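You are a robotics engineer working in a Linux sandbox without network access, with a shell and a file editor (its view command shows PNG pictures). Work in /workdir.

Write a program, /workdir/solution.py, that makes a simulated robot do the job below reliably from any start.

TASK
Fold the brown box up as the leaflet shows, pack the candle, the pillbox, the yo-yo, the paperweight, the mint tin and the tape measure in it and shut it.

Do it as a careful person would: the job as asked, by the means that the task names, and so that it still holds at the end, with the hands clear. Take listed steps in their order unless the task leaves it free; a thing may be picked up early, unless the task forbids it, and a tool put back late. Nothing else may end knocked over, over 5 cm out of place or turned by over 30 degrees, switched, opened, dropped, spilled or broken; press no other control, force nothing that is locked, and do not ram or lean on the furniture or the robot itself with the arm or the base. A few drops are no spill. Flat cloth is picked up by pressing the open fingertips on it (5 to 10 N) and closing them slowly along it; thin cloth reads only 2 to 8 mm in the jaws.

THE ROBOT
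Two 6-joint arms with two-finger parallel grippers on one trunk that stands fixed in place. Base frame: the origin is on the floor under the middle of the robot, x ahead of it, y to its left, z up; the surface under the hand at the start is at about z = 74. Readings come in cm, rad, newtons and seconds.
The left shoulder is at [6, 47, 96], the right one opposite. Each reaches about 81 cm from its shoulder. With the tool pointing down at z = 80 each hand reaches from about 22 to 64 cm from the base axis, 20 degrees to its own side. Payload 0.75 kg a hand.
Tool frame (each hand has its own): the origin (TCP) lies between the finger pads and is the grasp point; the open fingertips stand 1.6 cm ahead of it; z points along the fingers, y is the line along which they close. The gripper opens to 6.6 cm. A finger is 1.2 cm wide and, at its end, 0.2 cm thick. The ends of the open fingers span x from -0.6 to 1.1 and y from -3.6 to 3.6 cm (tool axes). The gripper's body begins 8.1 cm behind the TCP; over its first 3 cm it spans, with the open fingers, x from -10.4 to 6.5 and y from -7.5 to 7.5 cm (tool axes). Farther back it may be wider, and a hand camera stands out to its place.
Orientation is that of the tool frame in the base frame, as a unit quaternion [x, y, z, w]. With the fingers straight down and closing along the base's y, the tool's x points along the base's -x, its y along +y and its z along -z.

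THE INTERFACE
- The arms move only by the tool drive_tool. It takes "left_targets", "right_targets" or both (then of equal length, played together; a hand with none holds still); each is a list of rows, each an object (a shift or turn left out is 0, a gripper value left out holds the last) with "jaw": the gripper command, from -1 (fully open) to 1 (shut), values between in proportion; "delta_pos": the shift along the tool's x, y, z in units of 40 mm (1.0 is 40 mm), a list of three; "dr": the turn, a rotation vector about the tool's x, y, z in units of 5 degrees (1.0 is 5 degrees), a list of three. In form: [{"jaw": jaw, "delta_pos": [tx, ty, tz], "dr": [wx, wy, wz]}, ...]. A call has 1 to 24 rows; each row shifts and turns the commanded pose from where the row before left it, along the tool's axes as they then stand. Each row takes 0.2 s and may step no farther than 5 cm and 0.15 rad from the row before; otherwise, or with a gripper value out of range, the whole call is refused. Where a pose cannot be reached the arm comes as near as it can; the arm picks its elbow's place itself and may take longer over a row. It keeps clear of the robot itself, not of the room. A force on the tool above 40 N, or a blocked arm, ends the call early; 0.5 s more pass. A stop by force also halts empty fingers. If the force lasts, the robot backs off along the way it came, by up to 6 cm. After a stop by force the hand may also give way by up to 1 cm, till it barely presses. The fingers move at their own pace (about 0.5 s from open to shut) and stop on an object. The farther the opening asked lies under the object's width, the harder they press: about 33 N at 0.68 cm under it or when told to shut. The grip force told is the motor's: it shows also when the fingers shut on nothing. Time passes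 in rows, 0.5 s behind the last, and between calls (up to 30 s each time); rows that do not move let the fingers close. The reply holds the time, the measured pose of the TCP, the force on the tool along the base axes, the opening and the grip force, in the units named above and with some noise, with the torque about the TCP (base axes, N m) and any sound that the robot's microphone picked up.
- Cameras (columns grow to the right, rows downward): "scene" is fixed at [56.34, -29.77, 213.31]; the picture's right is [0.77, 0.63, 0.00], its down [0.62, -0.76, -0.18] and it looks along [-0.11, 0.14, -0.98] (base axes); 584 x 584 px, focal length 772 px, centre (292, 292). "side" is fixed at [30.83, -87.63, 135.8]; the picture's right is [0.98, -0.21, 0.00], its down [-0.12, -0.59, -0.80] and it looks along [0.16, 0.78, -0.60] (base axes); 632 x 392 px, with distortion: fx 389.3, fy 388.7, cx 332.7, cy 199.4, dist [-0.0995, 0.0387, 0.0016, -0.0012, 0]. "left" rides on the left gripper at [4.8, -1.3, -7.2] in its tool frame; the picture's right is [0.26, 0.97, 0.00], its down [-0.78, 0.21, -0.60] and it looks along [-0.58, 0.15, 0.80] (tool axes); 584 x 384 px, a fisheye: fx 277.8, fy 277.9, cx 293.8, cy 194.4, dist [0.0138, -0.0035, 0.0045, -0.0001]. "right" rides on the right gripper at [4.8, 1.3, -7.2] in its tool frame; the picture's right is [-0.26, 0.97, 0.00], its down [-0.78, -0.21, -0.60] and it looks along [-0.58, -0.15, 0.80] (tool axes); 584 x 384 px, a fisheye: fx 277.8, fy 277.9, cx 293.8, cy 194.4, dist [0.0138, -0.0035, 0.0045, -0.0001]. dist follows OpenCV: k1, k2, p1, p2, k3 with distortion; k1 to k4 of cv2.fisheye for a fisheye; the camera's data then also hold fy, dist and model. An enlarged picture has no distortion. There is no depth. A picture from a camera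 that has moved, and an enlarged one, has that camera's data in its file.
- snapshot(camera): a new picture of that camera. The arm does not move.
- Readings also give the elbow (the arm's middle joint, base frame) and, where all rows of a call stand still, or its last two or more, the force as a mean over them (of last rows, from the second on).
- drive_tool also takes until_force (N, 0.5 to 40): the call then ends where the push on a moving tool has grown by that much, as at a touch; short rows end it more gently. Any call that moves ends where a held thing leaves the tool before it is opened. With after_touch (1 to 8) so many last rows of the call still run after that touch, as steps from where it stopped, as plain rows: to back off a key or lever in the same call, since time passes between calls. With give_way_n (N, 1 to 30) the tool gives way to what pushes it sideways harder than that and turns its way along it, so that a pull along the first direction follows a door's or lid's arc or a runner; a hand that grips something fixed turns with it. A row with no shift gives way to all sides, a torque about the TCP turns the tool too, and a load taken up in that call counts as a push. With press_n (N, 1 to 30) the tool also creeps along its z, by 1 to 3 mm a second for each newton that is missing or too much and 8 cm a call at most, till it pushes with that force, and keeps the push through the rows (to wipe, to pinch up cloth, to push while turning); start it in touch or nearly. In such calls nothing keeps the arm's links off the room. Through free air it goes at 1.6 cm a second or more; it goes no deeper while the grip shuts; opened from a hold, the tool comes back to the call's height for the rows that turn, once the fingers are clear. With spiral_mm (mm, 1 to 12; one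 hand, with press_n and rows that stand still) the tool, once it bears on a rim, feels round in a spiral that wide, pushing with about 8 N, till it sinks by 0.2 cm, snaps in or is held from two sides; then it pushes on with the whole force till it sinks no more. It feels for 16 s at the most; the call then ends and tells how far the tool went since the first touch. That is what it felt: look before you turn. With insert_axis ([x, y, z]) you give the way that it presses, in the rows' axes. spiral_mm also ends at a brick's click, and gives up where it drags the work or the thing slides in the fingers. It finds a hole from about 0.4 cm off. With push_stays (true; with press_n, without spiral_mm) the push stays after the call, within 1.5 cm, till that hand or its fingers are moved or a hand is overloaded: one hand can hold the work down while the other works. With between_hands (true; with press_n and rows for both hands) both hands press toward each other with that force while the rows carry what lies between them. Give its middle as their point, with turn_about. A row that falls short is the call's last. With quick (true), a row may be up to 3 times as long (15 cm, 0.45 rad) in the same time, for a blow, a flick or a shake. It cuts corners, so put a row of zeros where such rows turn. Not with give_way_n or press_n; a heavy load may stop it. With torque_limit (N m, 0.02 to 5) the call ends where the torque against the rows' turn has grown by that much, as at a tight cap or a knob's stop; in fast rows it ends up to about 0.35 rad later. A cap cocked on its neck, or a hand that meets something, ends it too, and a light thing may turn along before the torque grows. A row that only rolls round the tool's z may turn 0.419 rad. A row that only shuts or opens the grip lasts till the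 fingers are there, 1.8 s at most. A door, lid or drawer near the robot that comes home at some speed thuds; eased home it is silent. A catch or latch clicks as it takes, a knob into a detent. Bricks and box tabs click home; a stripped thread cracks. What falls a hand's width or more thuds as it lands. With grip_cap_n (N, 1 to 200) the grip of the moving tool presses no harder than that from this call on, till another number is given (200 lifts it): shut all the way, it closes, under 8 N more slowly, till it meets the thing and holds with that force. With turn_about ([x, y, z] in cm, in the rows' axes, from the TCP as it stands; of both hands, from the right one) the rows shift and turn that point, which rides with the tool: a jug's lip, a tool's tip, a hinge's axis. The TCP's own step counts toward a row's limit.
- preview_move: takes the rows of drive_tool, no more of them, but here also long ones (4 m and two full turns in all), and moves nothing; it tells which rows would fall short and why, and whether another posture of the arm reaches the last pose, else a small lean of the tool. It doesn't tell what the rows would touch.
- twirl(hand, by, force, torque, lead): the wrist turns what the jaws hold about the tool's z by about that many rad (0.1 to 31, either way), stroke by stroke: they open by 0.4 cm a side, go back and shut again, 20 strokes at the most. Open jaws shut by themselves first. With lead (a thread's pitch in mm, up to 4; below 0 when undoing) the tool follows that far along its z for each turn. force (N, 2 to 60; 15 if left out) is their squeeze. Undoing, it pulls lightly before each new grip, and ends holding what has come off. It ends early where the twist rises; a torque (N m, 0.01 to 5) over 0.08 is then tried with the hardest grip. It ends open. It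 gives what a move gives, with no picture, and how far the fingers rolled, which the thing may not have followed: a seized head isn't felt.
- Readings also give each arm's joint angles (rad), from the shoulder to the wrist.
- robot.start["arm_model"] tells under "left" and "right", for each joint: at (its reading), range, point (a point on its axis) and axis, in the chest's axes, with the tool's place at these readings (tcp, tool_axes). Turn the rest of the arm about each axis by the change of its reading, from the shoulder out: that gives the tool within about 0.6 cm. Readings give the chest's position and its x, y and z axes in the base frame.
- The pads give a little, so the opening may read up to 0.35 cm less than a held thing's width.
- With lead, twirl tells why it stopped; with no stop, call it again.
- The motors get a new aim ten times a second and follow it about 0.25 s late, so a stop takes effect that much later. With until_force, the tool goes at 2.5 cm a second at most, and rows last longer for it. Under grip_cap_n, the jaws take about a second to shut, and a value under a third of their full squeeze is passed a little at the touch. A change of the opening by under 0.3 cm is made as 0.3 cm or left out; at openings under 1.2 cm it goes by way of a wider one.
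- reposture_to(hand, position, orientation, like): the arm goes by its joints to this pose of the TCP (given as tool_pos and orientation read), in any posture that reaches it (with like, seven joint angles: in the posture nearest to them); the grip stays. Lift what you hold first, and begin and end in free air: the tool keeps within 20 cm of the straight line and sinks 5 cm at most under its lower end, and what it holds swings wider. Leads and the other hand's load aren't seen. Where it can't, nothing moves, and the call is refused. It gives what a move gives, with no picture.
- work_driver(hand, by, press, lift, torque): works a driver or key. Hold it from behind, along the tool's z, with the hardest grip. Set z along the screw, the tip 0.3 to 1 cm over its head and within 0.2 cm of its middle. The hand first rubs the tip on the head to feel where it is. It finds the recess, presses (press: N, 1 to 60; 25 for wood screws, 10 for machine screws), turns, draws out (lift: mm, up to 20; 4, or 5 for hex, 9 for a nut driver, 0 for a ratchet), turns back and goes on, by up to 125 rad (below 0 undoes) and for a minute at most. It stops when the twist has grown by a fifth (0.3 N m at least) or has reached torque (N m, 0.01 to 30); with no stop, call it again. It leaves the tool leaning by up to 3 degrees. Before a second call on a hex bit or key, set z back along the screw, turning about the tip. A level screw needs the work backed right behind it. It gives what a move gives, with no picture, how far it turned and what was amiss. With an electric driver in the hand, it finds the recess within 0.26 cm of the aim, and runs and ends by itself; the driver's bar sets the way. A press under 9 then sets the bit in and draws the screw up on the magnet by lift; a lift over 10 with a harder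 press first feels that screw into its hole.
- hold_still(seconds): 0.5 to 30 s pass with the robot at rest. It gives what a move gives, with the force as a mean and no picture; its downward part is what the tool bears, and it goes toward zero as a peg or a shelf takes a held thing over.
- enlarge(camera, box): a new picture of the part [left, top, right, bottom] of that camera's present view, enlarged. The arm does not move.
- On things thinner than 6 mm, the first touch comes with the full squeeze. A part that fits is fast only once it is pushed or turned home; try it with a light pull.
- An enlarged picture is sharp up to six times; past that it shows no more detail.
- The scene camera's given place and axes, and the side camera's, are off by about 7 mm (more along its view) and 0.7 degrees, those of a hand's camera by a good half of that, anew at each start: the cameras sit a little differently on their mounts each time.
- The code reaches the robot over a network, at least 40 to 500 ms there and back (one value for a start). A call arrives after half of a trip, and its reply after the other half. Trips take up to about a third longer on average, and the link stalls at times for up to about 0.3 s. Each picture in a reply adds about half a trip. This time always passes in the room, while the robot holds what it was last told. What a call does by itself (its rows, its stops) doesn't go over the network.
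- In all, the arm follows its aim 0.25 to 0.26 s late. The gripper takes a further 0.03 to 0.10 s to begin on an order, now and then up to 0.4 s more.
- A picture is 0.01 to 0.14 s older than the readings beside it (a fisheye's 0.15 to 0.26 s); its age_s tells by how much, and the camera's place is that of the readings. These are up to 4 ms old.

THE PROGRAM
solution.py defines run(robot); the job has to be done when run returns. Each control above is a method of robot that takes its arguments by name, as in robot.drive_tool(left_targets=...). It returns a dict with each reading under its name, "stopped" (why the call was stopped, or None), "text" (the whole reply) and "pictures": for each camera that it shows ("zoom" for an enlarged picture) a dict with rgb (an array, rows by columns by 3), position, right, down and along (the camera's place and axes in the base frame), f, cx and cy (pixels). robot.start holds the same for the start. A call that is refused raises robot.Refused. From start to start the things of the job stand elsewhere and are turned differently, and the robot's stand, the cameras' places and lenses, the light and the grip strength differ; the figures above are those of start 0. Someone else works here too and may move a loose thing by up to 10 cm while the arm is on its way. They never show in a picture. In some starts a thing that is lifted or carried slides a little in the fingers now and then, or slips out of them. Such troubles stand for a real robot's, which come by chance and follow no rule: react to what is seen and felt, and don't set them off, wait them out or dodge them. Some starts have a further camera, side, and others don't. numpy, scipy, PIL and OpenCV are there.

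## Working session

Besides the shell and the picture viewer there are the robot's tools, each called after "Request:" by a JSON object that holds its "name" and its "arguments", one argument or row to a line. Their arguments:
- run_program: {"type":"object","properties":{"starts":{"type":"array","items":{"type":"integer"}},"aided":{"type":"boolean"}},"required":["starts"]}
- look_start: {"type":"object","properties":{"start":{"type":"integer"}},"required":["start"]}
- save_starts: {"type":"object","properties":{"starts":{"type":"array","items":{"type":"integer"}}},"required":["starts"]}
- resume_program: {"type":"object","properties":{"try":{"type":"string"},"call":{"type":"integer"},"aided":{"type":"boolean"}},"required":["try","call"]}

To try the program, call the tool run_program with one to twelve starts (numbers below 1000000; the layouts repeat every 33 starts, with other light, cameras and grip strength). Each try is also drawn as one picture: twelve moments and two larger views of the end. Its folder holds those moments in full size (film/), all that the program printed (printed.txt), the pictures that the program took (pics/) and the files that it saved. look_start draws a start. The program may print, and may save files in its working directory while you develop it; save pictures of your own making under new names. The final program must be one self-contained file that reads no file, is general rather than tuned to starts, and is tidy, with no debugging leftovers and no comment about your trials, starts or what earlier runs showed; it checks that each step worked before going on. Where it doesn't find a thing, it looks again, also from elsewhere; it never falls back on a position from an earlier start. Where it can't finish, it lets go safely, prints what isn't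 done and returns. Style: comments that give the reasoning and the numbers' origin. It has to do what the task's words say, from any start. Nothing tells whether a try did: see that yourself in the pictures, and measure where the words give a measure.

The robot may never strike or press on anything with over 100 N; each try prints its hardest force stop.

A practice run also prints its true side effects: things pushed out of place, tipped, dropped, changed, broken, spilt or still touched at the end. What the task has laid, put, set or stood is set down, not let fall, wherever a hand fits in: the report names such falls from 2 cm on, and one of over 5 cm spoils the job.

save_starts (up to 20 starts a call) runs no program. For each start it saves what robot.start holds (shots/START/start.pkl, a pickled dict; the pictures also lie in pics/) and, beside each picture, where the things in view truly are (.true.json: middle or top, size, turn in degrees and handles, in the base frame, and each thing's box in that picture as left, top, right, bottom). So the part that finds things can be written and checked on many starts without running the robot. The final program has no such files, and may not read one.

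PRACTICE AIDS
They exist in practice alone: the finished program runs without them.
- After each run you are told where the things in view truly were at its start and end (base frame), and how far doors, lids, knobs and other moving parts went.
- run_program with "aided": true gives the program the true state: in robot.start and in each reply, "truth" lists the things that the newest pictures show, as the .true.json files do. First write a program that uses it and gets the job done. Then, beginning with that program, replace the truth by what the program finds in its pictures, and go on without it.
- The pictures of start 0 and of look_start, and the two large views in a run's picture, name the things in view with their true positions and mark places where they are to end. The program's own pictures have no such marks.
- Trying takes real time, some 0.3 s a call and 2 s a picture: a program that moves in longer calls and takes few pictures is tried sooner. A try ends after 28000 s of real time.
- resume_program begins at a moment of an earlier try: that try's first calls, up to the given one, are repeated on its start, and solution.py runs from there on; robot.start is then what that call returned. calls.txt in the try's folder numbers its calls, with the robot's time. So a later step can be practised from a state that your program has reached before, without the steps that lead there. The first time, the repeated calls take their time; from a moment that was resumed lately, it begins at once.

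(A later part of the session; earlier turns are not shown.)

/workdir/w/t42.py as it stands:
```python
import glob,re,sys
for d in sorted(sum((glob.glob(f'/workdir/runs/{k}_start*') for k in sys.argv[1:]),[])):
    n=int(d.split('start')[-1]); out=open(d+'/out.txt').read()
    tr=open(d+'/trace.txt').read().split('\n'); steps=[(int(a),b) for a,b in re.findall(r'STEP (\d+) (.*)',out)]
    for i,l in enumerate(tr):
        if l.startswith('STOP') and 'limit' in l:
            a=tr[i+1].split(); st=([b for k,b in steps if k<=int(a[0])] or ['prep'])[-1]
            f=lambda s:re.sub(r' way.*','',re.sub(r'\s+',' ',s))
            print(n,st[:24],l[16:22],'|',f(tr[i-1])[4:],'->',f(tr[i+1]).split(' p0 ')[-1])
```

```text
truly, at the start (base frame, cm): brown box middle [27.2, -34.8, 74.1], turned 127.0 degrees; candle middle [52.2, 1.9, 76.2], turned 140.0 degrees; brown box inside top [27.1, -34.9, 74.3], turned 127.0 degrees; pillbox middle [45.3, 7.7, 75.8], turned 140.0 degrees; yo-yo middle [46.4, -5.0, 76.2], turned 140.0 degrees; paperweight middle [39.5, 0.8, 75.9], turned 140.0 degrees; mint tin middle [40.6, -11.8, 75.7], turned 140.0 degrees; tape measure middle [33.8, -5.9, 75.7], turned 140.0 degrees; blue kit board middle [42.9, -2.1, 74.4], turned 140.0 degrees; brown box front wall middle [35.9, -28.2, 74.1], turned to -0.0 degrees (shut 90.0, open 0.0); brown box wall top middle [38.0, -26.7, 74.1], turned to -0.0 degrees (shut 90.0, open 0.0); brown box inner wall middle [40.0, -25.2, 74.1], turned to 0.0 degrees (shut 90.0, open 0.0); brown box left front ear middle [43.6, -38.0, 74.1], turned to -0.0 degrees (shut 90.0, open 0.0); brown box left side middle [34.6, -44.7, 74.1], turned to 0.0 degrees (shut 90.0, open 0.0); brown box right front ear middle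 [28.7, -18.2, 74.1], turned to -0.0 degrees (shut 90.0, open 0.0); brown box right side middle [19.7, -24.9, 74.1], turned to 0.0 degrees (shut 90.0, open 0.0)
truly, at the end (base frame, cm): brown box middle [31.9, -28.5, 74.1], turned 168.0 degrees; candle middle [25.2, -30.2, 75.6], turned 139.0 degrees; brown box inside top [31.8, -28.7, 74.3], turned 168.0 degrees; pillbox middle [26.7, -24.0, 75.2], turned 71.0 degrees; yo-yo middle [30.9, -32.5, 75.6], turned 14.0 degrees; paperweight middle [31.8, -25.7, 75.3], turned 49.0 degrees; mint tin middle [37.0, -33.3, 75.1], turned 81.0 degrees; tape measure middle [38.5, -27.6, 75.2], turned 102.0 degrees; box leaflet middle [50.5, -58.7, 87.3], turned -145.0 degrees; brown box left back ear middle [37.6, -38.3, 76.4], turned to 89.3 degrees (shut 90.0, open 0.0); brown box back wall middle [30.0, -37.1, 76.4], turned to 86.9 degrees (shut 90.0, open 0.0); blue kit board middle [44.1, -1.5, 74.4], turned 141.0 degrees; brown box left lid wing middle [41.3, -30.9, 77.4], turned to 89.2 degrees (shut 90.0, open 0.0); brown box lid middle [31.7, -29.2, 79.1], turned to 89.7 degrees (shut 90.0, open 0.0); brown box left side middle [41.8, -30.6, 76.4], turned to 89.5 degrees (shut 90.0, open 0.0); brown box right lid wing middle [22.4, -26.9, 77.4], turned to 92.1 degrees (shut 90.0, open 0.0)
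truly, parts that move: brown box front wall turns from 90 (shut) to 0 (open) degrees: -0 at the start, -0.8 to 92.4 on the way, 89.4 at the end; brown box wall top turns from 90 (shut) to 0 (open) degrees: -0 at the start, -0 to 97.7 on the way, 82.9 at the end; brown box inner wall turns from 90 (shut) to 0 (open) degrees: 0 at the start, -2 to 109.1 on the way, 96.1 at the end; brown box left front ear turns from 90 (shut) to 0 (open) degrees: -0 at the start, -19.6 to 125.9 on the way, 89.6 at the end; brown box left side turns from 90 (shut) to 0 (open) degrees: 0 at the start, 0 to 144.2 on the way, 89.5 at the end; brown box right front ear turns from 90 (shut) to 0 (open) degrees: -0 at the start, -16.6 to 132.8 on the way, 89.6 at the end; brown box right side turns from 90 (shut) to 0 (open) degrees: 0 at the start, 0 to 144 on the way, 89.6 at the end; brown box back wall turns from 90 (shut) to 0 (open) degrees: -0 at the start, -0.7 to 90.7 on the way, 86.9 at the end

start 243: the program ran to its end; ended at 1908 s after 1097 calls; force stops 3, the hardest at 40 N; side effects: none; picture: runs/132_start243/film.png
truly, at the start (base frame, cm): brown box middle [41.3, -26.9, 74.1], turned -163.0 degrees; candle middle [43.1, 12.7, 76.2], turned -81.0 degrees; brown box inside top [41.3, -27.1, 74.3], turned -163.0 degrees; pillbox middle [44.6, 3.8, 75.8], turned -81.0 degrees; yo-yo middle [52.0, 14.1, 76.2], turned -81.0 degrees; paperweight middle [53.4, 5.3, 75.9], turned -81.0 degrees; mint tin middle [60.8, 15.6, 75.7], turned -81.0 degrees; tape measure middle [62.1, 6.7, 75.7], turned -81.0 degrees; brown box wall top middle [37.2, -14.0, 74.1], turned to -0.0 degrees (shut 90.0, open 0.0); brown box front wall middle [38.0, -16.5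, 74.1], turned to -0.0 degrees (shut 90.0, open 0.0); brown box inner wall middle [36.5, -11.6, 74.1], turned to 0.0 degrees (shut 90.0, open 0.0); brown box right front ear middle [26.1, -20.0, 74.1], turned to -0.0 degrees (shut 90.0, open 0.0); brown box right side middle [29.4, -30.6, 74.1], turned to 0.0 degrees (shut 90.0, open 0.0); brown box left front ear middle [49.8, -12.5, 74.1], turned to -0.0 degrees (shut 90.0, open 0.0); blue kit board middle [52.7, 9.7, 74.4], turned -81.0 degrees; brown box left side middle [53.1, -23.2, 74.1], turned to 0.0 degrees (shut 90.0, open 0.0)
truly, at the end (base frame, cm): brown box middle [36.9, -11.1, 74.1], turned -178.0 degrees; candle middle [31.1, -14.3, 75.6], turned -99.0 degrees; brown box inside top [36.9, -11.3, 74.3], turned -178.0 degrees; pillbox middle [30.5, -8.2, 75.2], turned -111.0 degrees; yo-yo middle [36.6, -14.9, 75.6], turned -141.0 degrees; paperweight middle [35.5, -8.3, 75.3], turned -59.0 degrees; mint tin middle [42.8, -14.1, 75.1], turned -86.0 degrees; tape measure middle [42.1, -7.9, 75.2], turned -97.0 degrees; brown box back wall middle [37.2, -19.9, 76.4], turned to 87.7 degrees (shut 90.0, open 0.0); brown box left back ear middle [44.8, -19.2, 76.4], turned to 90.1 degrees (shut 90.0, open 0.0); brown box right back ear middle [29.6, -19.7, 76.4], turned to 89.4 degrees (shut 90.0, open 0.0); brown box lid middle [36.9, -11.8, 78.4], turned to 94.1 degrees (shut 90.0, open 0.0); brown box wall top middle [36.6, -2.8, 78.7], turned to 81.9 degrees (shut 90.0, open 0.0); brown box left lid wing middle [46.5, -11.2, 76.7], turned to 93.9 degrees (shut 90.0, open 0.0); brown box right front ear middle [29.3, -3.0, 76.4], turned to 89.6 degrees (shut 90.0, open 0.0); brown box front wall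 middle [36.6, -2.5, 76.4], turned to 89.4 degrees (shut 90.0, open 0.0)
truly, parts that move: brown box wall top turns from 90 (shut) to 0 (open) degrees: -0 at the start, -0.2 to 98.3 on the way, 81.9 at the end; brown box front wall turns from 90 (shut) to 0 (open) degrees: -0 at the start, -0.5 to 90.7 on the way, 89.4 at the end; brown box inner wall turns from 90 (shut) to 0 (open) degrees: 0 at the start, -0.5 to 104.8 on the way, 97.1 at the end; brown box right front ear turns from 90 (shut) to 0 (open) degrees: -0 at the start, -20.2 to 127.3 on the way, 89.6 at the end; brown box right side turns from 90 (shut) to 0 (open) degrees: 0 at the start, 0 to 143.3 on the way, 90.3 at the end; brown box left front ear turns from 90 (shut) to 0 (open) degrees: -0 at the start, -19 to 126.9 on the way, 90.8 at the end; brown box left side turns from 90 (shut) to 0 (open) degrees: 0 at the start, 0 to 142.8 on the way, 89.5 at the end; brown box right lid wing turns from 90 (shut) to 0 (open) degrees: 0 at the start, 0 to 164.3 on the way, 93 at the end

start 267: the program ran to its end; ended at 2032 s after 1170 calls; force stops 2, the hardest at 40 N; side effects: none; picture: runs/132_start267/film.png
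truly, at the start (base frame, cm): brown box middle [27.2, -34.8, 74.1], turned 127.0 degrees; candle middle [52.2, 2.0, 76.2], turned 140.0 degrees; brown box inside top [27.1, -34.9, 74.3], turned 127.0 degrees; pillbox middle [45.3, 7.7, 75.8], turned 140.0 degrees; yo-yo middle [46.4, -4.9, 76.2], turned 140.0 degrees; paperweight middle [39.5, 0.8, 75.9], turned 140.0 degrees; mint tin middle [40.6, -11.8, 75.7], turned 140.0 degrees; tape measure middle [33.8, -5.9, 75.7], turned 140.0 degrees; blue kit board middle [42.9, -2.1, 74.4], turned 140.0 degrees; brown box left front ear middle [43.6, -38.0, 74.1], turned to -0.0 degrees (shut 90.0, open 0.0); box leaflet middle [50.5, -56.6, 87.3], turned -149.0 degrees; brown box left side middle [34.7, -44.7, 74.1], turned to 0.0 degrees (shut 90.0, open 0.0); brown box front wall middle [35.9, -28.2, 74.1], turned to -0.0 degrees (shut 90.0, open 0.0); brown box wall top middle [38.0, -26.7, 74.1], turned to -0.0 degrees (shut 90.0, open 0.0); brown box inner wall middle [40.0, -25.2, 74.1], turned to 0.0 degrees (shut 90.0, open 0.0); brown box right front ear middle [28.7, -18.2, 74.1], turned to -0.0 degrees (shut 90.0, open 0.0)
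truly, at the end (base frame, cm): brown box middle [34.0, -28.8, 74.1], turned 169.0 degrees; candle middle [27.1, -31.3, 75.6], turned -109.0 degrees; brown box inside top [34.0, -29.0, 74.3], turned 169.0 degrees; pillbox middle [28.0, -25.1, 75.2], turned 86.0 degrees; yo-yo middle [32.6, -32.8, 75.6], turned 102.0 degrees; paperweight middle [33.4, -26.3, 75.3], turned 110.0 degrees; mint tin middle [39.4, -33.3, 75.1], turned 79.0 degrees; tape measure middle [39.8, -27.2, 75.2], turned 87.0 degrees; box leaflet middle [51.0, -60.3, 87.3], turned -146.0 degrees; brown box back wall middle [32.4, -37.5, 76.4], turned to 87.3 degrees (shut 90.0, open 0.0); brown box left back ear middle [40.0, -38.5, 76.4], turned to 89.4 degrees (shut 90.0, open 0.0); brown box right back ear middle [25.0, -35.6, 76.4], turned to 89.6 degrees (shut 90.0, open 0.0); brown box lid middle [33.9, -29.5, 78.5], turned to 93.7 degrees (shut 90.0, open 0.0); blue kit board middle [45.1, -1.1, 74.4], turned 141.0 degrees; brown box left lid wing middle [43.4, -31.0, 76.8], turned to 94.4 degrees (shut 90.0, open 0.0); brown box right lid wing middle [24.5, -27.5, 76.8], turned to 91.3 degrees (shut 90.0, open 0.0)
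truly, parts that move: brown box left front ear turns from 90 (shut) to 0 (open) degrees: -0 at the start, -16.6 to 124.3 on the way, 89.6 at the end; brown box left side turns from 90 (shut) to 0 (open) degrees: 0 at the start, 0 to 144.2 on the way, 89.5 at the end; brown box front wall turns from 90 (shut) to 0 (open) degrees: -0 at the start, -0.1 to 91 on the way, 89.4 at the end; brown box wall top turns from 90 (shut) to 0 (open) degrees: -0 at the start, -0 to 97.6 on the way, 86.5 at the end; brown box inner wall turns from 90 (shut) to 0 (open) degrees: 0 at the start, 0 to 109 on the way, 92.6 at the end; brown box right front ear turns from 90 (shut) to 0 (open) degrees: -0 at the start, -15.2 to 123.4 on the way, 89.6 at the end; brown box left back ear turns from 90 (shut) to 0 (open) degrees: 0 at the start, -16.8 to 172 on the way, 89.4 at the end; brown box left lid wing turns from 90 (shut) to 0 (open) degrees: 0 at the start, 0 to 172 on the way, 94.4 at the end
```

```bash
cd /workdir; cat w/t34.py | head -30; python3 w/t34.py 132 2>&1 | cut -c1-260; python3 w/t42.py 132 2>&1 | cut -c1-200 | head -40
```

```text
import re,glob,sys,collections
tot=collections.defaultdict(list)
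for d in sorted(sum((glob.glob(f'/workdir/runs/{k}_start*') for k in sys.argv[1:]),[])):
    out=open(d+'/out.txt').read(); line=d.split('_')[-1]
    for m in re.finditer(r'STEP (\d+) folding the ([a-z ]+)\n(.*?)(?=STEP|\Z)',out,re.S):
        h=m[2]; key={'tuck':'K','wall top':'T'}.get(h) or ''.join(w[0] for w in h.split())
        seq=[]; prev=''
        for l in m[3].split('\n'):
            if l.startswith('  look') and not prev.startswith('  carry'):
                a=re.search(rf'\b{key}(-?\d+)',l); seq.append(a[1] if a else '?')
            if l.startswith(('  look','  carry')): prev=l
        line+=f' | {key} '+','.join(seq); tot[key].append(len(seq))
    print(line)
for k,v in tot.items(): print(k,sorted(collections.Counter(v).items()))
start225 | ns 16,76,80 | fs 16,54,75,75,80 | T 12 | fw 14,90 | nw 16,96 | K 39,39,39,38,63
start226 | ns 12,38,78 | fs 15,43,78 | T 9 | fw 8,33,92 | nw 0,20,92 | K 33,66
start227 | fs 0,0,22,75,78 | ns 9,34,76,81 | T 22 | fw 18,94 | nw 12,92 | K 18,72
start228 | fs 6,24,44,75,80 | ns 24,57,75,81 | T 12 | fw 9,18,39,84,96 | nw 9,20,87,93 | K 9,72
start229 | ns 12,36,78 | fs 0,17,37,76,82 | T 0,16 | fw 9,21,90 | nw 18,90 | K 18,72
start230 | ns 0,24,36,80 | fs 6,24,45,78 | T 15 | fw 3,18,48,93 | nw 10,86,94 | K 27,74
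start231 | ns 21,38,78 | fs 10,24,75,76 | T 16,16 | fw 0,9,34,82,94 | nw 16,86,98 | K 21,70
start232 | ns 13,33,75,78 | fs 12,25,74,80 | T 3 | fw 18,46,87,96 | nw 21,88,94 | K 21,74
start233 | ns 6,33,75,78 | fs 14,39,80 | T 12 | fw 6,14,51,86,94 | nw 0,0,0,10,10,15,28,88,93 | K 0,42,40,38,36,63
start234 | fs 0,3,3,20,69,70,80 | ns 0,0,3,18,72,81 | T 3 | fw 0,42,92 | nw 12,92 | K 0,22,72
start243 | fs 3,23,78 | ns 19,80 | T 21 | fw 15,96 | nw 12,9,15,15,14,24,92 | K 6,24,68
start267 | fs 0,8,30,75,80 | ns 12,76,81 | T 15 | fw 20,40,87,94 | nw 8,20,92 | K 10,69
ns [(2, 1), (3, 5), (4, 5), (6, 1)]
fs [(3, 3), (4, 3), (5, 5), (7, 1)]
T [(1, 10), (2, 2)]
fw [(2, 3), (3, 3), (4, 3), (5, 3)]
nw [(2, 4), (3, 5), (4, 1), (7, 1), (9, 1)]
K [(2, 8), (3, 2), (5, 1), (6, 1)]
227 folding the near side row 4  | 449 r 5 [-8.4 0. 0.98] e [-0.38 0.14 -0.15] F [-15. -9. 23.] p18 w1.5/1.3 f0.2 -> w0.9/1.16 f15.4
228 folding the near side row 5  | 495 r 5 [-10.09 -0. 1.62] e [-0.27 0.02 -0.13] F [-8. -6. 29.] p40 w3.9/5.24 f7.9 -> w3.6/3.8 f5.8
230 folding the near side row 3  | 147 r 5 [-10.66 -0.07 2.14] e [-0.46 -0.16 -0.39] F [-11. -9. 23.] p25 w4.5/5.08 f6.1 -> w4.2/4.28 f4.1
230 folding the near side row 5  | 183 r 5 [-9.38 -0.06 2.02] e [-1.57 0.18 -0.38] F [-12. -11. 25.] p27 w3.6/3.72 f6.9 -> w1.8/3.94 f0.0
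230 folding the far wing row 2  | 866 r 2 [ 10.79 -22.47 1.33] e [-0.15 -0.22 -0.62] F [12. 3. 16.] p37 w0.0/3.53 f8.1 -> w0.0/0.0 f0.1
232 folding the near side row 3  | 147 r 5 [-10.64 -0.03 2.06] e [-0. -0.11 0. ] F [-12. -11. 23.] p23 w4.5/5.28 f7.5 -> w4.2/4.95 f10.1
233 folding the near side row 3  | 173 r 5 [-10.56 -0.07 2.07] e [-0.23 -0.06 -0.04] F [-13. -11. 29.] p31 w4.5/5.07 f8.2 -> w4.2/4.77 f10.8
233 rolling the inner wall i row 2  | 781 l 2 [0. 8.43 4.75] e [-0.05 0.06 -0.01] F [ 10. -12. 16.] p14 w5.0/4.98 f0.0 -> w5.0/5.01 f0.0
233 folding the near wing row 1  | 1010 r 2 [-10.95 -22.47 0.29] e [-0.05 0.02 -0.15] F [-2. 0. 32.] p19 w5.9/5.94 f0.9 -> w0.0/5.25 f2.6
233 folding the near wing row 1  | 1283 r 5 [ -7.43 -22.5 0.84] e [-0.16 0.08 -0.1 ] F [-11. -2. 26.] p22 w1.1/1.14 f0.0 -> w1.0/1.02 f1.0
234 folding the far side row 4  | 278 r 4 [11.84 -0. 0.48] e [ 0.56 -0.31 -0.22] F [ 7. 0. 28.] p31 w0.0/4.73 f14.2 -> w0.0/4.51 f0.1
243 folding the near wing row 2  | 926 r 5 [ -9.15 -22.5 1.46] e [ 0.27 0.03 -0.36] F [-15. -5. 34.] p45 w4.4/4.01 f0.0 -> w4.1/4.18 f0.0
243 folding the near wing row 2  | 967 r 2 [-10.8 -22.47 1.28] e [-0.61 0.03 -0.35] F [-18. -7. 29.] p39 w0.0/3.83 f14.9 -> w0.0/3.59 f0.1
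243 folding the near wing row 5  | 1001 r 5 [-10.06 -22.5 1.09] e [-0.12 0. -0.22] F [-12. -4. 29.] p44 w4.9/5.8 f8.3 -> w4.4/5.32 f4.7
267 folding the far side row 2  | 240 r 2 [11.68 0. 1.25] e [ 0.59 -0.31 -0.23] F [ 2. -2. 26.] p38 w0.0/4.64 f12.7 -> w0.0/4.77 f0.2
267 folding the far side row 4  | 309 r 5 [ 8.66 -0. 1.07] e [ 0.45 0.12 -0.22] F [ -8. -12. 27.] p26 w1.8/1.5 f0.0 -> w0.9/1.09 f8.5
```

View /workdir/runs/132_start267/film.png

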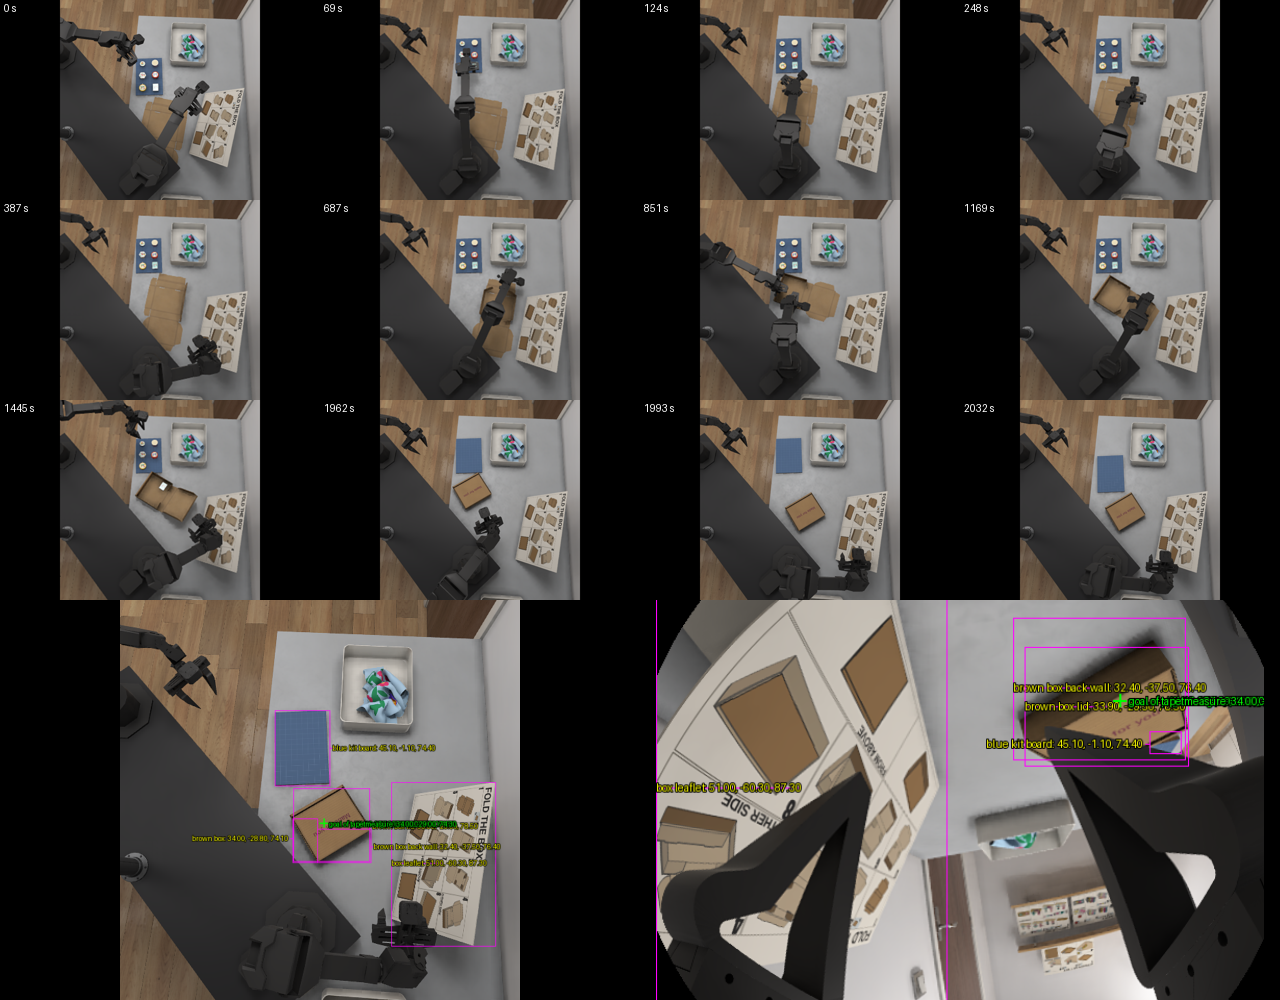

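```bash
cd /workdir; ls; wc -l s/*.py; diff -rq s w/s_bak24b; cat w/build.sh; grep -n "def park" -A60 s/i_job.py
```

```text
__pycache__
pics
runs
s
shots
solution.py
start0
trace.txt
w
   230 s/a_geo.py
   263 s/b_arms.py
   191 s/c_box.py
   123 s/d_cam.py
   231 s/e_fit.py
   226 s/f_room.py
   860 s/g_steps.py
   463 s/h_pack.py
   328 s/i_job.py
  2915 total
#!/bin/bash
# build.sh [TRUST] [RESUME] [UNTIL]
cd /workdir; cat s/*.py w/dev.py > solution.py
printf 'VERBOSE=%s\nRESUME="%s"\nUNTIL="%s"\nFROM="%s"\n' "${1:-1}" "$2" "$3" "$4" >> solution.py
python3 -c "exec(open('/workdir/solution.py').read())"; rm -f out.txt
19:def parking_places(hand, target):
20-    """Poses close to the shoulder and high over the table, from which the hand's camera looks at the target."""
21-    places = [shoulder(hand) + turn(UP, SIDE[hand] * heading) @ vec(out, 0, -4)
22-              for heading in range(-45, 76, 15) for out in (27, 33)]
23-    toward = [unit((target - tips) * (1, 1, 0)) for tips in places]
24-    return [hand_at(tips, way * sin(32) - UP * cos(32), np.cross(UP, way), WIDE) for tips, way in zip(places, toward)]
25-
26-
27-class Job:
28-    def __init__(self, robot):
29-        self.rig = Rig(robot)
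30-        self.right, self.left = self.rig.arms
31-        self.arms = {arm.hand: arm for arm in self.rig.arms}
32-        self.whole = Camera(robot.start["pictures"]["scene"], self.rig.bodies())    # kept at its true pose
33-        self.given_R = self.whole.R
34-        self.box = Box((42, -15, TABLE), 0)
35-        self.room, self.overviews, self.sightings = None, [], []
36-        self.steps = [Fold("far side", 78, 66, 155), Fold("near side", 78, 66, 155),
37-                      Ear("near", "front"), Ear("near", "back"), Ear("far", "back"), Ear("far", "front"),
38-                      Fold("wall top", 24, 18, 58), RaiseFront(), RollFront(),
39-                      Fold("far wing", 90, 82, 172), Fold("near wing", 90, 82, 172), Fold("tuck", 63, 55, 128),
40-                      BackEars(), RaiseBack(), Pack(), Shut()]
41-
42-    # ---- seeing
43-
44-    def scene(self, points=None):
45-        """A scene picture at the camera's true pose: all of it, or enlarged round the points."""
46-        camera = self.rig.picture("scene", self.room, None if points is None else self.whole.frame_round(points))
47-        return camera.placed(self.whole.p, self.whole.R @ self.given_R.T @ camera.R)
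48-
49-    def hand_view(self, arm):
50-        camera = self.rig.picture(arm.hand, self.room)
51-        given = Pose(camera.p, camera.R)
52-        return camera.placed(*true_camera(arm.hand, arm.joints(), given, arm.zero, arm.mount)[:2]), given
53-
54-    def surround(self, spare):
55-        edges = self.box.edges()[::8]
56-        return np.concatenate([edges + spare * k for k in (X, -X, Y, -Y)])
57-
58-    def other(self, arm):
59-        return self.left if arm is self.right else self.right
60-
61:    def park(self, arm, points, kept_free, watching=False):
62-        """Take a hand to where it hides none of the points and keeps out of the balls `kept_free`."""
63-        def cost(pose):
64-            q = arm.solve(pose)
65-            body, room = body_of(arm.hand, q), (self.room.ease if self.room else ease)(arm.hand, pose.p, pose.R)
66-            blocked = gap_between(arm.sweep(pose), self.other(arm).body()) < 0
67-            return (30 * hidden_by(body, self.whole.p, points).mean() + 5 * (room < 0) + 20 * blocked
68-                    + max(10 - gap_between(body, kept_free), 0) + abs(q - arm.joints())[:3].sum() / 4
69-                    + watching * np.linalg.norm(pose.p - self.box.origin) / 40)
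70-
71-        place = min(parking_places(arm.hand, points.mean(0)), key=cost)
72-        if np.linalg.norm(place.p - arm.goal.p) > 1:
73-            arm.unload()
74-            arm.cap = 200
75-            arm.travel(place, self.headroom())
76-
77-    def clear_view(self, points, watching=None):
78-        """Take the hands up and out of the scene camera's view of these points; one may be wanted to watch."""
79-        for arm in sorted(self.rig.arms, key=lambda k: k is watching):
80-            if arm is watching or not arm.is_up() or hidden_by(arm.body(), self.whole.p, points).any():
81-                self.park(arm, points, self.other(arm).body(), arm is watching)
82-
83-    def travel(self, arm, pose):
84-        """Take a hand to `pose`; the other arm makes way unless it is at work."""
85-        other, sweep = self.other(arm), arm.sweep(pose)
86-        if other.is_up() and gap_between(sweep, other.body()) < 6:
87-            self.park(other, self.surround(1), sweep)
88-        arm.unload()
89-        arm.cap = 200
90-        arm.travel(pose, self.headroom())
91-
92-    def headroom(self):
93-        return max(self.box.edges()[:, 2].max() - TABLE + 4, 9)
94-
95-    def look(self, hinges=(), earlier=None):
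96-        """Find the box and the angles of its creases anew; `hinges` may have changed a lot.
97-
98-        Where the picture belies the shape that a step should have left, the `earlier` one is tried as well."""
99-        for attempt, box in enumerate([self.box, earlier or self.box] * 2):
100-            if not self.guarded(lambda: self.clear_view(self.surround(1 + 5 * attempt), self.right)):
101-                continue
102-            for arm in self.rig.arms:
103-                arm.regain_step()
104-            if attempt:
105-                self.box = find_box(self.scene(), box, np.arange(-45, 46, 3))[0]
106-            fit = read_box(self.scene(self.surround(4)), self.hand_view(self.right)[0], self.box, hinges)
107-            # The lid may reach out of the camera's view, but the enlargement must not have cut off more than that.
108-            framed, in_view = (k.shows(k.project(fit.box.edges())).mean() for k in (fit.camera, self.whole))
109-            if fit.share > 0.6 and framed > 0.9 * max(in_view, 0.5) and self.room.support(fit.box.origin) > 0:
110-                self.box = fit.box
111-                return
112-        raise Unfinished("the box is not to be seen")
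113-
114-    def box_has_moved(self):
115-        """Check, past the arms, whether somebody has moved the box while they were on their way."""
116-        fit = place_box(self.scene(self.surround(10)), self.box)
117-        moved = fit.share > 0.5 and np.linalg.norm(fit.box.edges() - self.box.edges(), axis=1).mean() > 0.6
118-        if moved:
119-            self.box = fit.box
120-        return moved
121-
```

```bash
cd /workdir; cat s/f_room.py; sed -n 120,330p s/i_job.py
```

```text
# ------------------------------------------------------------------------------------------ the table's map

CARD_WARMTH = 0.46      # how much warmer card is than the grey table, under any light
BOARD_TOP, THING_TOP, BASKET_TOP = 0.9, 3.6, 7.6       # heights over the table
COMMON_GROUND = vec(38, -10, TABLE)     # about where the box has to stand for the steps that take both hands


def neutral_of(view, seen):
    """Warmth and lightness of the table, the commonest bright and colourless surface in a view."""
    warm, light = warmth(view)[seen], lightness(view)[seen]
    plain = (abs(warm) < 0.25) & (light > np.percentile(light, 35))
    counts, edges = np.histogram(warm[plain], 25, (-0.25, 0.25))
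    common = plain & (abs(warm - edges[counts.argmax()] - 0.01) < 0.03)
    return np.median(warm[common]), np.median(light[common])


def find_box(camera, box, turns):
    """Slide the box's silhouette over the card-coloured parts of the table, turned by each of `turns`."""
    grid = Grid((0, -90), (90, 45), 0.5)
    view, seen = grid.view(camera, TABLE), ~camera.misses(grid.points(TABLE))
    neutral, table_light = neutral_of(view, seen)
    card = np.clip((warmth(view) - neutral) / CARD_WARMTH * 2 - 1, -1, 1)
    card[~seen | ((card < 0) & (lightness(view) < table_light - 0.7))] = 0      # the robot hides what lies there
    patch = Grid(box.origin[:2] - 40, box.origin[:2] + 40.1, grid.cell)
    shape = box.cast(camera.p, unit(patch.points(TABLE) - camera.p))[1] >= 0
    rim = morph(shape, cv2.MORPH_DILATE, 4) & ~shape
    # The rim weighs as much as the shape, so a stretch of wooden floor scores nothing.
    template = (shape / shape.sum() - rim / rim.sum()).astype(np.float32)
    best = (-np.inf,)
    for angle in turns:
        turned = cv2.warpAffine(template, cv2.getRotationMatrix2D((80, 80), -float(angle), 1), (161, 161))
        score = cv2.filter2D(card.astype(np.float32), -1, turned, borderType=cv2.BORDER_CONSTANT)
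        cell = np.unravel_index(score.argmax(), score.shape)
        best = max(best, (score[cell], *grid.xy[cell], angle))
    score, x, y, angle = best
    return box.moved((x, y, TABLE), (box.yaw + angle + 180) % 360 - 180), score


def parts_of(mask):
    """The connected parts of a mask, largest first."""
    count, labels, stats, _ = cv2.connectedComponentsWithStats(mask.astype(np.uint8))
    return [labels == k for k in sorted(range(1, count), key=lambda k: -stats[k, cv2.CC_STAT_AREA])]


def filled(shape, corners):
    return cv2.fillPoly(np.zeros(shape, np.uint8), [np.round(corners).astype(np.int32)], 1) > 0


def points_of(mask):
    return cv2.findNonZero(mask.astype(np.uint8))


class BoardSide(NamedTuple):
    """One side of the board; its corners lie on the table, the one nearer to the robot first."""
    corners: np.ndarray

    @property
    def inward(self):
        return np.cross(UP, unit(self.corners[1] - self.corners[0]))

    def point(self, depth):
        return self.corners.mean(0) + depth * self.inward


class Room:
    """Where the table ends and how high the things on it stand."""
    LEVELS = vec(0, 1.6, 4.2, 6.2, 8.3, 11, 15, 20)

    def __init__(self, cameras, blank):
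        """The pictures differ in where the arms stand; the brightest of them shows each spot."""
        self.caution = 0.0      # room that is asked on top, after a move was refused
        grid = self.grid = Grid((5, -85), (90, 65), 0.4)
        views = np.array([grid.view(camera, TABLE) for camera in cameras])
        behind = np.array([camera.misses(grid.points(TABLE)) for camera in cameras])
        brightest = (np.array([blur(lightness(view), 2) for view in views]) - 9 * behind).argmax(0)
        view, seen = np.take_along_axis(views, brightest[None, ..., None], 0)[0], ~behind.all(0)
        self.in_view = -grid.distance_to(cameras[0].shows(cameras[0].project(grid.points(TABLE))))
        self.neutral, self.light = neutral_of(view, seen)
        warm, light = blur(warmth(view), 1) - self.neutral, lightness(view) - self.light
        on_blank = morph(panel_under(blank.local(grid.points(TABLE))[..., :2]) >= 0, cv2.MORPH_DILATE, 5)

        # The board is dark blue throughout, unlike the shaded folds of a light blue cloth.
        blue = [part for part in parts_of(morph(seen & (warm < -0.25), cv2.MORPH_CLOSE, 1))
                if np.percentile(light[part], 90) < -0.12]
        board = filled(seen.shape, cv2.boxPoints(cv2.minAreaRect(points_of(blue[0])))) if blue else seen & False
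        self.off_board = grid.distance_to(board)
        open_ground = morph(seen, cv2.MORPH_ERODE, 2) & ~on_blank & (self.off_board > 1.5)

        # The table's near edge is the line that best parts its grey from the wooden floor and the robot's stand.
        near = open_ground & (abs(grid.xy[..., 1]) < 45) & (grid.xy[..., 0] < 55)
        votes, lines = np.where((abs(warm) < 0.12) & (light > -0.45), 1, -1)[near], []
        for heading in range(-70, 71, 2):
            inward = vec(cos(heading), sin(heading))
            below, marks = np.histogram(grid.xy[near] @ inward, np.arange(0, 40, grid.cell), weights=votes)
            lines.append((np.cumsum(below).min() + votes[grid.xy[near] @ inward < 0].sum(),
                          marks[np.cumsum(below).argmin() + 1], *inward))
        self.edge = vec(*min(lines)[1:])
        in_reach = (abs(grid.xy - (48, -5)) < (22, 55)).all(-1) & (self.in_view > 0) & (self.support(grid.xy) > 2)
        self.hidden = grid.points(TABLE)[in_reach & ~seen][::12]

        # Leaflet and baskets are cream-coloured, a little warmer than the table even where that is shaded.
        standing = open_ground & (abs(warm) > 0.055) & (self.support(grid.xy) > 2)
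        self.height = np.select([self.off_board < -1.8, board], [THING_TOP, BOARD_TOP], 0.0)
        brown = morph(warm > 0.2, cv2.MORPH_OPEN, 2)
        for part in parts_of(morph(morph(standing, cv2.MORPH_OPEN, 1), cv2.MORPH_CLOSE, 2)):
            if part.sum() * grid.cell ** 2 > 25:
                part = filled(part.shape, cv2.convexHull(points_of(part)))
                if len(parts_of(part & brown)) > 4:
                    # The leaflet, known by its many drawings, leans back: it rises by 1.3 cm a cm at most.
                    self.height[part] = (1 + 1.3 * grid.cell * np.cumsum(part, axis=1))[part]
                else:
                    self.height[morph(part, cv2.MORPH_DILATE, 3)] = BASKET_TOP
        self.clear = np.array([grid.distance_to(self.height > max(level - 0.6, 0)) for level in self.LEVELS])

    def support(self, points):
        """How far inside the table's edge the points lie."""
        return points[..., :2] @ self.edge[1:] - self.edge[0]

    def clearance(self, points):
        """Level distance from each point to the nearest thing that stands as high."""
        level = np.clip(np.searchsorted(self.LEVELS, points[..., 2] - TABLE, "right") - 1, 0, None)
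        cells = np.clip(np.round(self.grid.cells(points)), 0, vec(*self.height.shape[::-1]) - 1).astype(int)
        return self.clear[level, cells[..., 1], cells[..., 0]]

    def ease(self, hand, p, R):
        return np.minimum(ease(hand, p, R), self.clearance(outline_of(p, R)).min(-1) - 0.8) - self.caution

    def board_side(self):
        """The side of the board that lies farthest to the robot's right."""
        corners = cv2.boxPoints(cv2.minAreaRect(self.grid.xy[self.off_board < 0].astype(np.float32)))
        side = min(zip(corners, np.roll(corners, 1, 0)), key=lambda ends: ends[0][1] + ends[1][1])
        return BoardSide(np.c_[sorted(side, key=lambda corner: corner[0]), [TABLE] * 2])

    def board_aside(self):
        """If the board covers the ground that both hands reach: where that side has to go, and the board's length."""
        if self.grid.look_up(self.off_board, COMMON_GROUND) > 4:
            return None
        side, board = self.board_side(), self.grid.points(TABLE + THING_TOP + 1)[self.off_board < 0]
        # With 12 cm the box has room; much more would take the things out of the left hand's reach.
        shifts = np.outer(np.linspace(0, (COMMON_GROUND - side.point(0)) @ side.inward + 12, 17), side.inward)
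        free = [self.clearance(board + k).min() > -1 and self.support(board + k).mean() > 5 for k in shifts[1:]]
        return BoardSide(side.corners + shifts[np.cumprod(free).sum()]), np.ptp(board @ side.inward)


class Need(NamedTuple):
    """What a step asks of one arm: any one of the ways, each a few key poses in the box frame."""
    hand: str
    ways: dict

    def room_at(self, places):
        return np.max([places.ease(self.hand, poses) for poses in self.ways.values()], 0)


class InView(NamedTuple):
    """What a step asks of the scene camera: to see most of these points of the box frame."""
    points: np.ndarray

    def room_at(self, places):
        """A lack counts for little, since a good view is not worth a cramped arm."""
        inside = places.room.grid.look_up(places.room.in_view, places.points(self.points))
        return np.maximum(np.median(inside, 1) - 1.5, -0.4)


class Places:
    """Many places for the box, judged all at once."""

    def __init__(self, room, origins, yaws):
        self.room, self.origins, self.yaws = room, origins, yaws
        self.R = turn(UP, yaws)

    def points(self, local):
        return self.origins[:, None] + local @ np.swapaxes(self.R, 1, 2)

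    def only(self, chosen):
        return Places(self.room, self.origins[chosen], self.yaws[chosen])

    def footing(self, box):
        """Room round the box; its floor and side walls have to lie on the table."""
        edges = self.points(box.local(box.edges()[::4]))
        off_platform = np.where(edges[..., 2] > TABLE + 1, edges[..., 0] - PLATFORM, 9)    # flat card passes under it
        clear = np.minimum(self.room.clearance(edges), off_platform).min(1) - 0.6
        reach = HALF_WIDTH + (4.2 if box.angles["near side"] < 50 else 0)
        feet = [(-reach, 0, 0)] + [(-9, y, 0) for y in (-8, 8)] + [(-7, -26, 0)]
        return np.minimum(clear, self.room.support(self.points(np.array(feet))).min(1))

    def ease(self, hand, poses):
        p = self.points(np.array([pose.p for pose in poses]))
        R = self.R[:, None] @ np.array([pose.R for pose in poses])
        return np.fmin(self.room.ease(hand, p, R).min(1), wrist_ease(inverse(hand, p, R)))

    def suit(self, needs):
        return np.min([np.full(len(self.yaws), 9.0)] + [need.room_at(self) for need in needs], 0)


def place_of(room, box):
    return Places(room, box.origin[None], vec(box.yaw))


def best_way(room, box, need):
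    """The first way that has room enough, or else the roomiest."""
    here = place_of(room, box)
    return max(need.ways, key=lambda way: min(here.ease(need.hand, need.ways[way])[0], 0.5))


def better_place(room, box, needs, later, carry):
    """Where to move the box for `needs`, with an eye on `later`; None if it is as well off where it is."""
    here = place_of(room, box)
    now = min(here.suit(needs)[0], here.footing(box)[0] + 1)
    if now >= 0:
        return None
    yaws = np.arange(-60, 36, 4.0) if carry.turns else box.yaw
    x, y, yaw = (k.ravel() for k in np.meshgrid(np.arange(26, 50.0), np.arange(-38, -4.0), yaws))
    places = Places(room, np.c_[x, y, np.full_like(x, TABLE)], yaw)
    least = min(here.footing(box)[0], 0.3) - 0.3
    for share in (1, 0.75, 0.5, 0.25):      # the way there has to be as free as the place itself
        on_the_way = Places(room, box.origin + (places.origins - box.origin) * share,
                            box.yaw + (places.yaws - box.yaw) * share)
        places = places.only(on_the_way.footing(box) >= least)
        if not len(places.yaws):
            return None
    suit = np.minimum(places.suit(needs + [carry.need]), places.footing(box) + 1)
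    trip = np.linalg.norm(places.origins - box.origin, axis=1) + abs(places.yaws - box.yaw) / 4
    best = np.argmax(np.minimum(suit, 1.5) + 0.3 * np.clip(places.suit(later), -4, 1) - 0.02 * trip)
    return box.moved(places.origins[best], places.yaws[best]) if suit[best] > now + 0.3 else None
        return moved

    def glance(self):
        if self.box_has_moved():
            raise Snag("the box has moved")

    def support(self, point):
        """Height of the surface that a thing stands on there."""
        if self.box.holds(point):
            return TABLE + CARD
        return TABLE + BOARD_TOP * (self.room.grid.look_up(self.room.off_board, point) < 0)

    def open_to_search(self, view, things):
        """The cells of a view that lie on the table, clear of the baskets and of the things that are found."""
        points = view.grid.points(TABLE + THING_TOP + 1)
        apart = [np.linalg.norm((points - thing.foot)[..., :2], axis=-1) > 2.4 for thing in things.values()]
        return np.logical_and.reduce(apart + [self.room.clearance(points) > 1, self.room.support(points) > 0])

    def find_things(self):
        """The things by name. Those that the first picture misses are sought farther, then from the hands,
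        and at last as having fallen over."""
        floor = self.box.point(np.array([(x, y, 0) for x in (-10, 10) for y in (-9, 9)]))
        places = np.r_[floor[:, :2], self.room.grid.xy[self.room.off_board < 0]]
        things, views, missing = {}, [], KINDS
        for spare, arm in ((5, None), (16, None), (16, self.left), (16, self.right)):
            low, high = places.min(0) - spare, places.max(0) + spare
            region = Grid(low + 4, high - 2, 3).points(TABLE + 2).reshape(-1, 3)
            self.clear_view(region, arm)
            views.append(TopView(self.hand_view(arm)[0] if arm else self.scene(region), low, high, TABLE + 2.6))
            for name, thing in views[-1].find(missing, self.open_to_search(views[-1], things), self.support).items():
                # From a slant the foot of a thing that is known can pass for the top of one that is missing.
                if all(np.linalg.norm(thing.foot - other.foot) > 3.5 for other in things.values()):
                    things[name] = thing
            missing = [kind for kind in KINDS if kind.name not in things]
            if not missing:
                break
        for kind in missing:
            props = np.concatenate([self.box.edges()] + [thing.rim() for thing in things.values()])
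            foot = views[1].find_fallen(kind, self.open_to_search(views[1], things), self.support, props)[0].foot
            near = Grid(foot[:2] - 6, foot[:2] + 6, 2).points(TABLE + 2).reshape(-1, 3)
            self.clear_view(near)
            view = TopView(self.scene(near), foot[:2] - 7, foot[:2] + 7, TABLE + 2.6)
            thing, score = view.find_fallen(kind, self.open_to_search(view, things), self.support, props)
            if score > 0.6:        # the things score 0.85 or more, stray edges up to 0.55
                things[kind.name] = thing
        return things

    def find_blank(self):
        for attempt in range(4):
            self.overviews.append(self.scene() if attempt else self.whole)
            self.box, score = find_box(self.overviews[-1], self.box, np.arange(-180, 180, 3))
            anywhere = Grid((25, -55), (60, 25), 5).points(TABLE).reshape(-1, 3)
            self.clear_view(self.surround(3) if score > 1 else anywhere)
            self.overviews.append(self.scene())
            self.box = find_box(self.overviews[-1], self.box, np.arange(-180, 180, 3))[0]
            if self.place_scene_camera():
                self.blank = self.box
                return
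        raise Unfinished("the blank is not to be seen")

    def place_scene_camera(self):
        """Find the scene camera's true pose from the blank's outline; returns whether that fits."""
        camera = self.scene(self.surround(4))
        fit = fit_edges(camera, self.box, (16, 10, 6, 4, 3, 2, 2), box_play=(2, 3), camera_play=(1.0, 0.7))
        if fit.share > 0.7:
            self.box = fit.box
            self.whole = self.whole.placed(fit.camera.p, fit.camera.R @ camera.R.T @ self.whole.R)
        return fit.share > 0.7

    def map_room(self):
        self.room = Room([camera.placed(self.whole.p, self.whole.R) for camera in self.overviews], self.blank)

    def survey(self):
        """Map the table; where the arms have hidden a part of it in every picture, they make way."""
        self.map_room()
        for _ in range(2):
            if len(self.room.hidden) > 5:
                self.clear_view(self.room.hidden)
                self.overviews.append(self.scene())
                self.map_room()
        if self.room.off_board.min() > -3:
            raise Unfinished("the board with the things is not to be seen")

    def survey_anew(self):
        self.blank, self.overviews = self.box, [self.scene()]
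        self.survey()

    def calibrate(self, arm):
        """Look at the blank from many sides to learn where the hand truly is."""
        views = view_poses(arm.hand)
        for k in range(2 * len(views)):
            seen = sum(sighting.hand == arm.hand for sighting in self.sightings)
            if k >= len(views) and seen >= 6:
                break
            pose = eased(arm.hand, self.world(views[k % len(views)].shifted(3 * UP * (k // len(views)))), spare=1)
            if self.room.ease(arm.hand, pose.p, pose.R) < 0:
                continue
            self.travel(arm, pose)
            arm.settle(0.1, 1)
            camera, given = self.hand_view(arm)
            if self.box_has_moved():
                self.look()
                continue
            fit = fit_edges(camera, self.box, (40, 30, 20, 14, 9, 6, 4, 3, 3), camera_play=(1, 4))
            if fit.count >= 40 and fit.share > 0.75:
                self.sightings.append(sighting_of(arm.hand, arm.joints(), given, fit))
                self.put_right(calibrate(self.rig.arms, self.sightings, self.box.origin))
        if sum(sighting.hand == arm.hand for sighting in self.sightings) < 4:
            raise Unfinished(f"the {arm.hand} hand's camera does not find the blank")

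    def put_right(self, change):
        self.sightings = [seen._replace(found=change(seen.found)) for seen in self.sightings]
        self.whole = self.whole.placed(*change(Pose(self.whole.p, self.whole.R))[:2])
        self.box, self.blank = (box.put(change(Pose(box.origin, box.R))) for box in (self.box, self.blank))

    # ---- working

    def world(self, pose):
        return self.box.world(pose)

    def way(self, need):
        return best_way(self.room, self.box, need)

    def hover(self, arm, pose, rise=7.0, glance=True):
        """Bring a hand over a pose of the box frame."""
        self.travel(arm, eased(arm.hand, self.world(pose).shifted(rise * UP), spare=-0.25))
        if glance:
            self.glance()

    def guarded(self, work):
        """Returns whether the work ran through; if a move ends early, both hands let go and back off."""
        try:
            work()
            return True
        except Snag as snag:
            print(f"Stopped ({snag}); looking again.")
            for arm in self.rig.arms:
                self.room.caution += 1.0 * (not arm.in_step)
                arm.back_off()
            return False

    def attempt(self, work, hinges=()):
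        before = self.box
        self.guarded(work)
        self.look(hinges, before)

    def needs_of(self, steps):
        edges = self.box.local(self.box.edges())
        return [need for step in steps for need in step.needs(self.box)] + [
            InView(edges[EDGE_PANEL == NAMES.index(hinge)]) for step in steps for hinge in step.hinges]

    def make_room(self, needs, later):
        for _ in range(3 * bool(needs)):
            carry = Carry(self.room, self.box)
            place = better_place(self.room, self.box, needs, later, carry)
            if place is None:
                return
            self.attempt(lambda: carry.run(self, place))

    def work_through(self, step, later):
        self.room.caution = 0.0
        for _ in range(step.tries):
            if step.done(self):
                return
            due = step.due(self.box)
            self.make_room(self.needs_of([due]), self.needs_of(later))
            self.attempt(lambda: due.run(self), due.hinges)
        if not (step.done(self) or step.will_do(self)):
            raise Unfinished(f"{step.name} does not take")

    def prepare(self):
        self.find_blank()
        self.survey()
        self.calibrate(self.right)
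        self.look()
        self.map_room()
        aside = self.room.board_aside()
        if aside:
            goal, length = aside
            self.steps.append(SlideBoard("putting the board back", self.room.board_side(), length))
            self.work_through(SlideBoard("sliding the board aside", goal, length), [])
        sides = self.steps[:2]
        # The left hand is calibrated about where it will work, over the blank's front.
        self.make_room([Need("left", {0: [hand_at(vec(-2, 14, 3), -UP, Y)]})], self.needs_of(sides))
        if aside and self.place_scene_camera():
            # The blank has come a long way, and what was learnt from it there does not hold well here.
            self.sightings = []
            self.calibrate(self.right)
        self.calibrate(self.left)
        self.map_room()
        self.look()
        # The handier side goes first; once it stands, the blank is easily carried by it.
        here = place_of(self.room, self.box)
        self.steps[:2] = sorted(sides, key=lambda step: -min(here.suit(step.needs(self.box))[0], 1.5))

    def run(self):
        try:
            self.prepare()
            while self.steps:
                self.work_through(self.steps[0], self.steps[1:3])
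                self.steps.pop(0)
        except (Unfinished, Snag, self.rig.robot.Refused) as trouble:
            print(f"Giving up: {trouble}. Not done: {', '.join(step.name for step in self.steps)}.")
            for arm in self.rig.arms:
                arm.back_off()


def run(robot):
    Job(robot).run()
```

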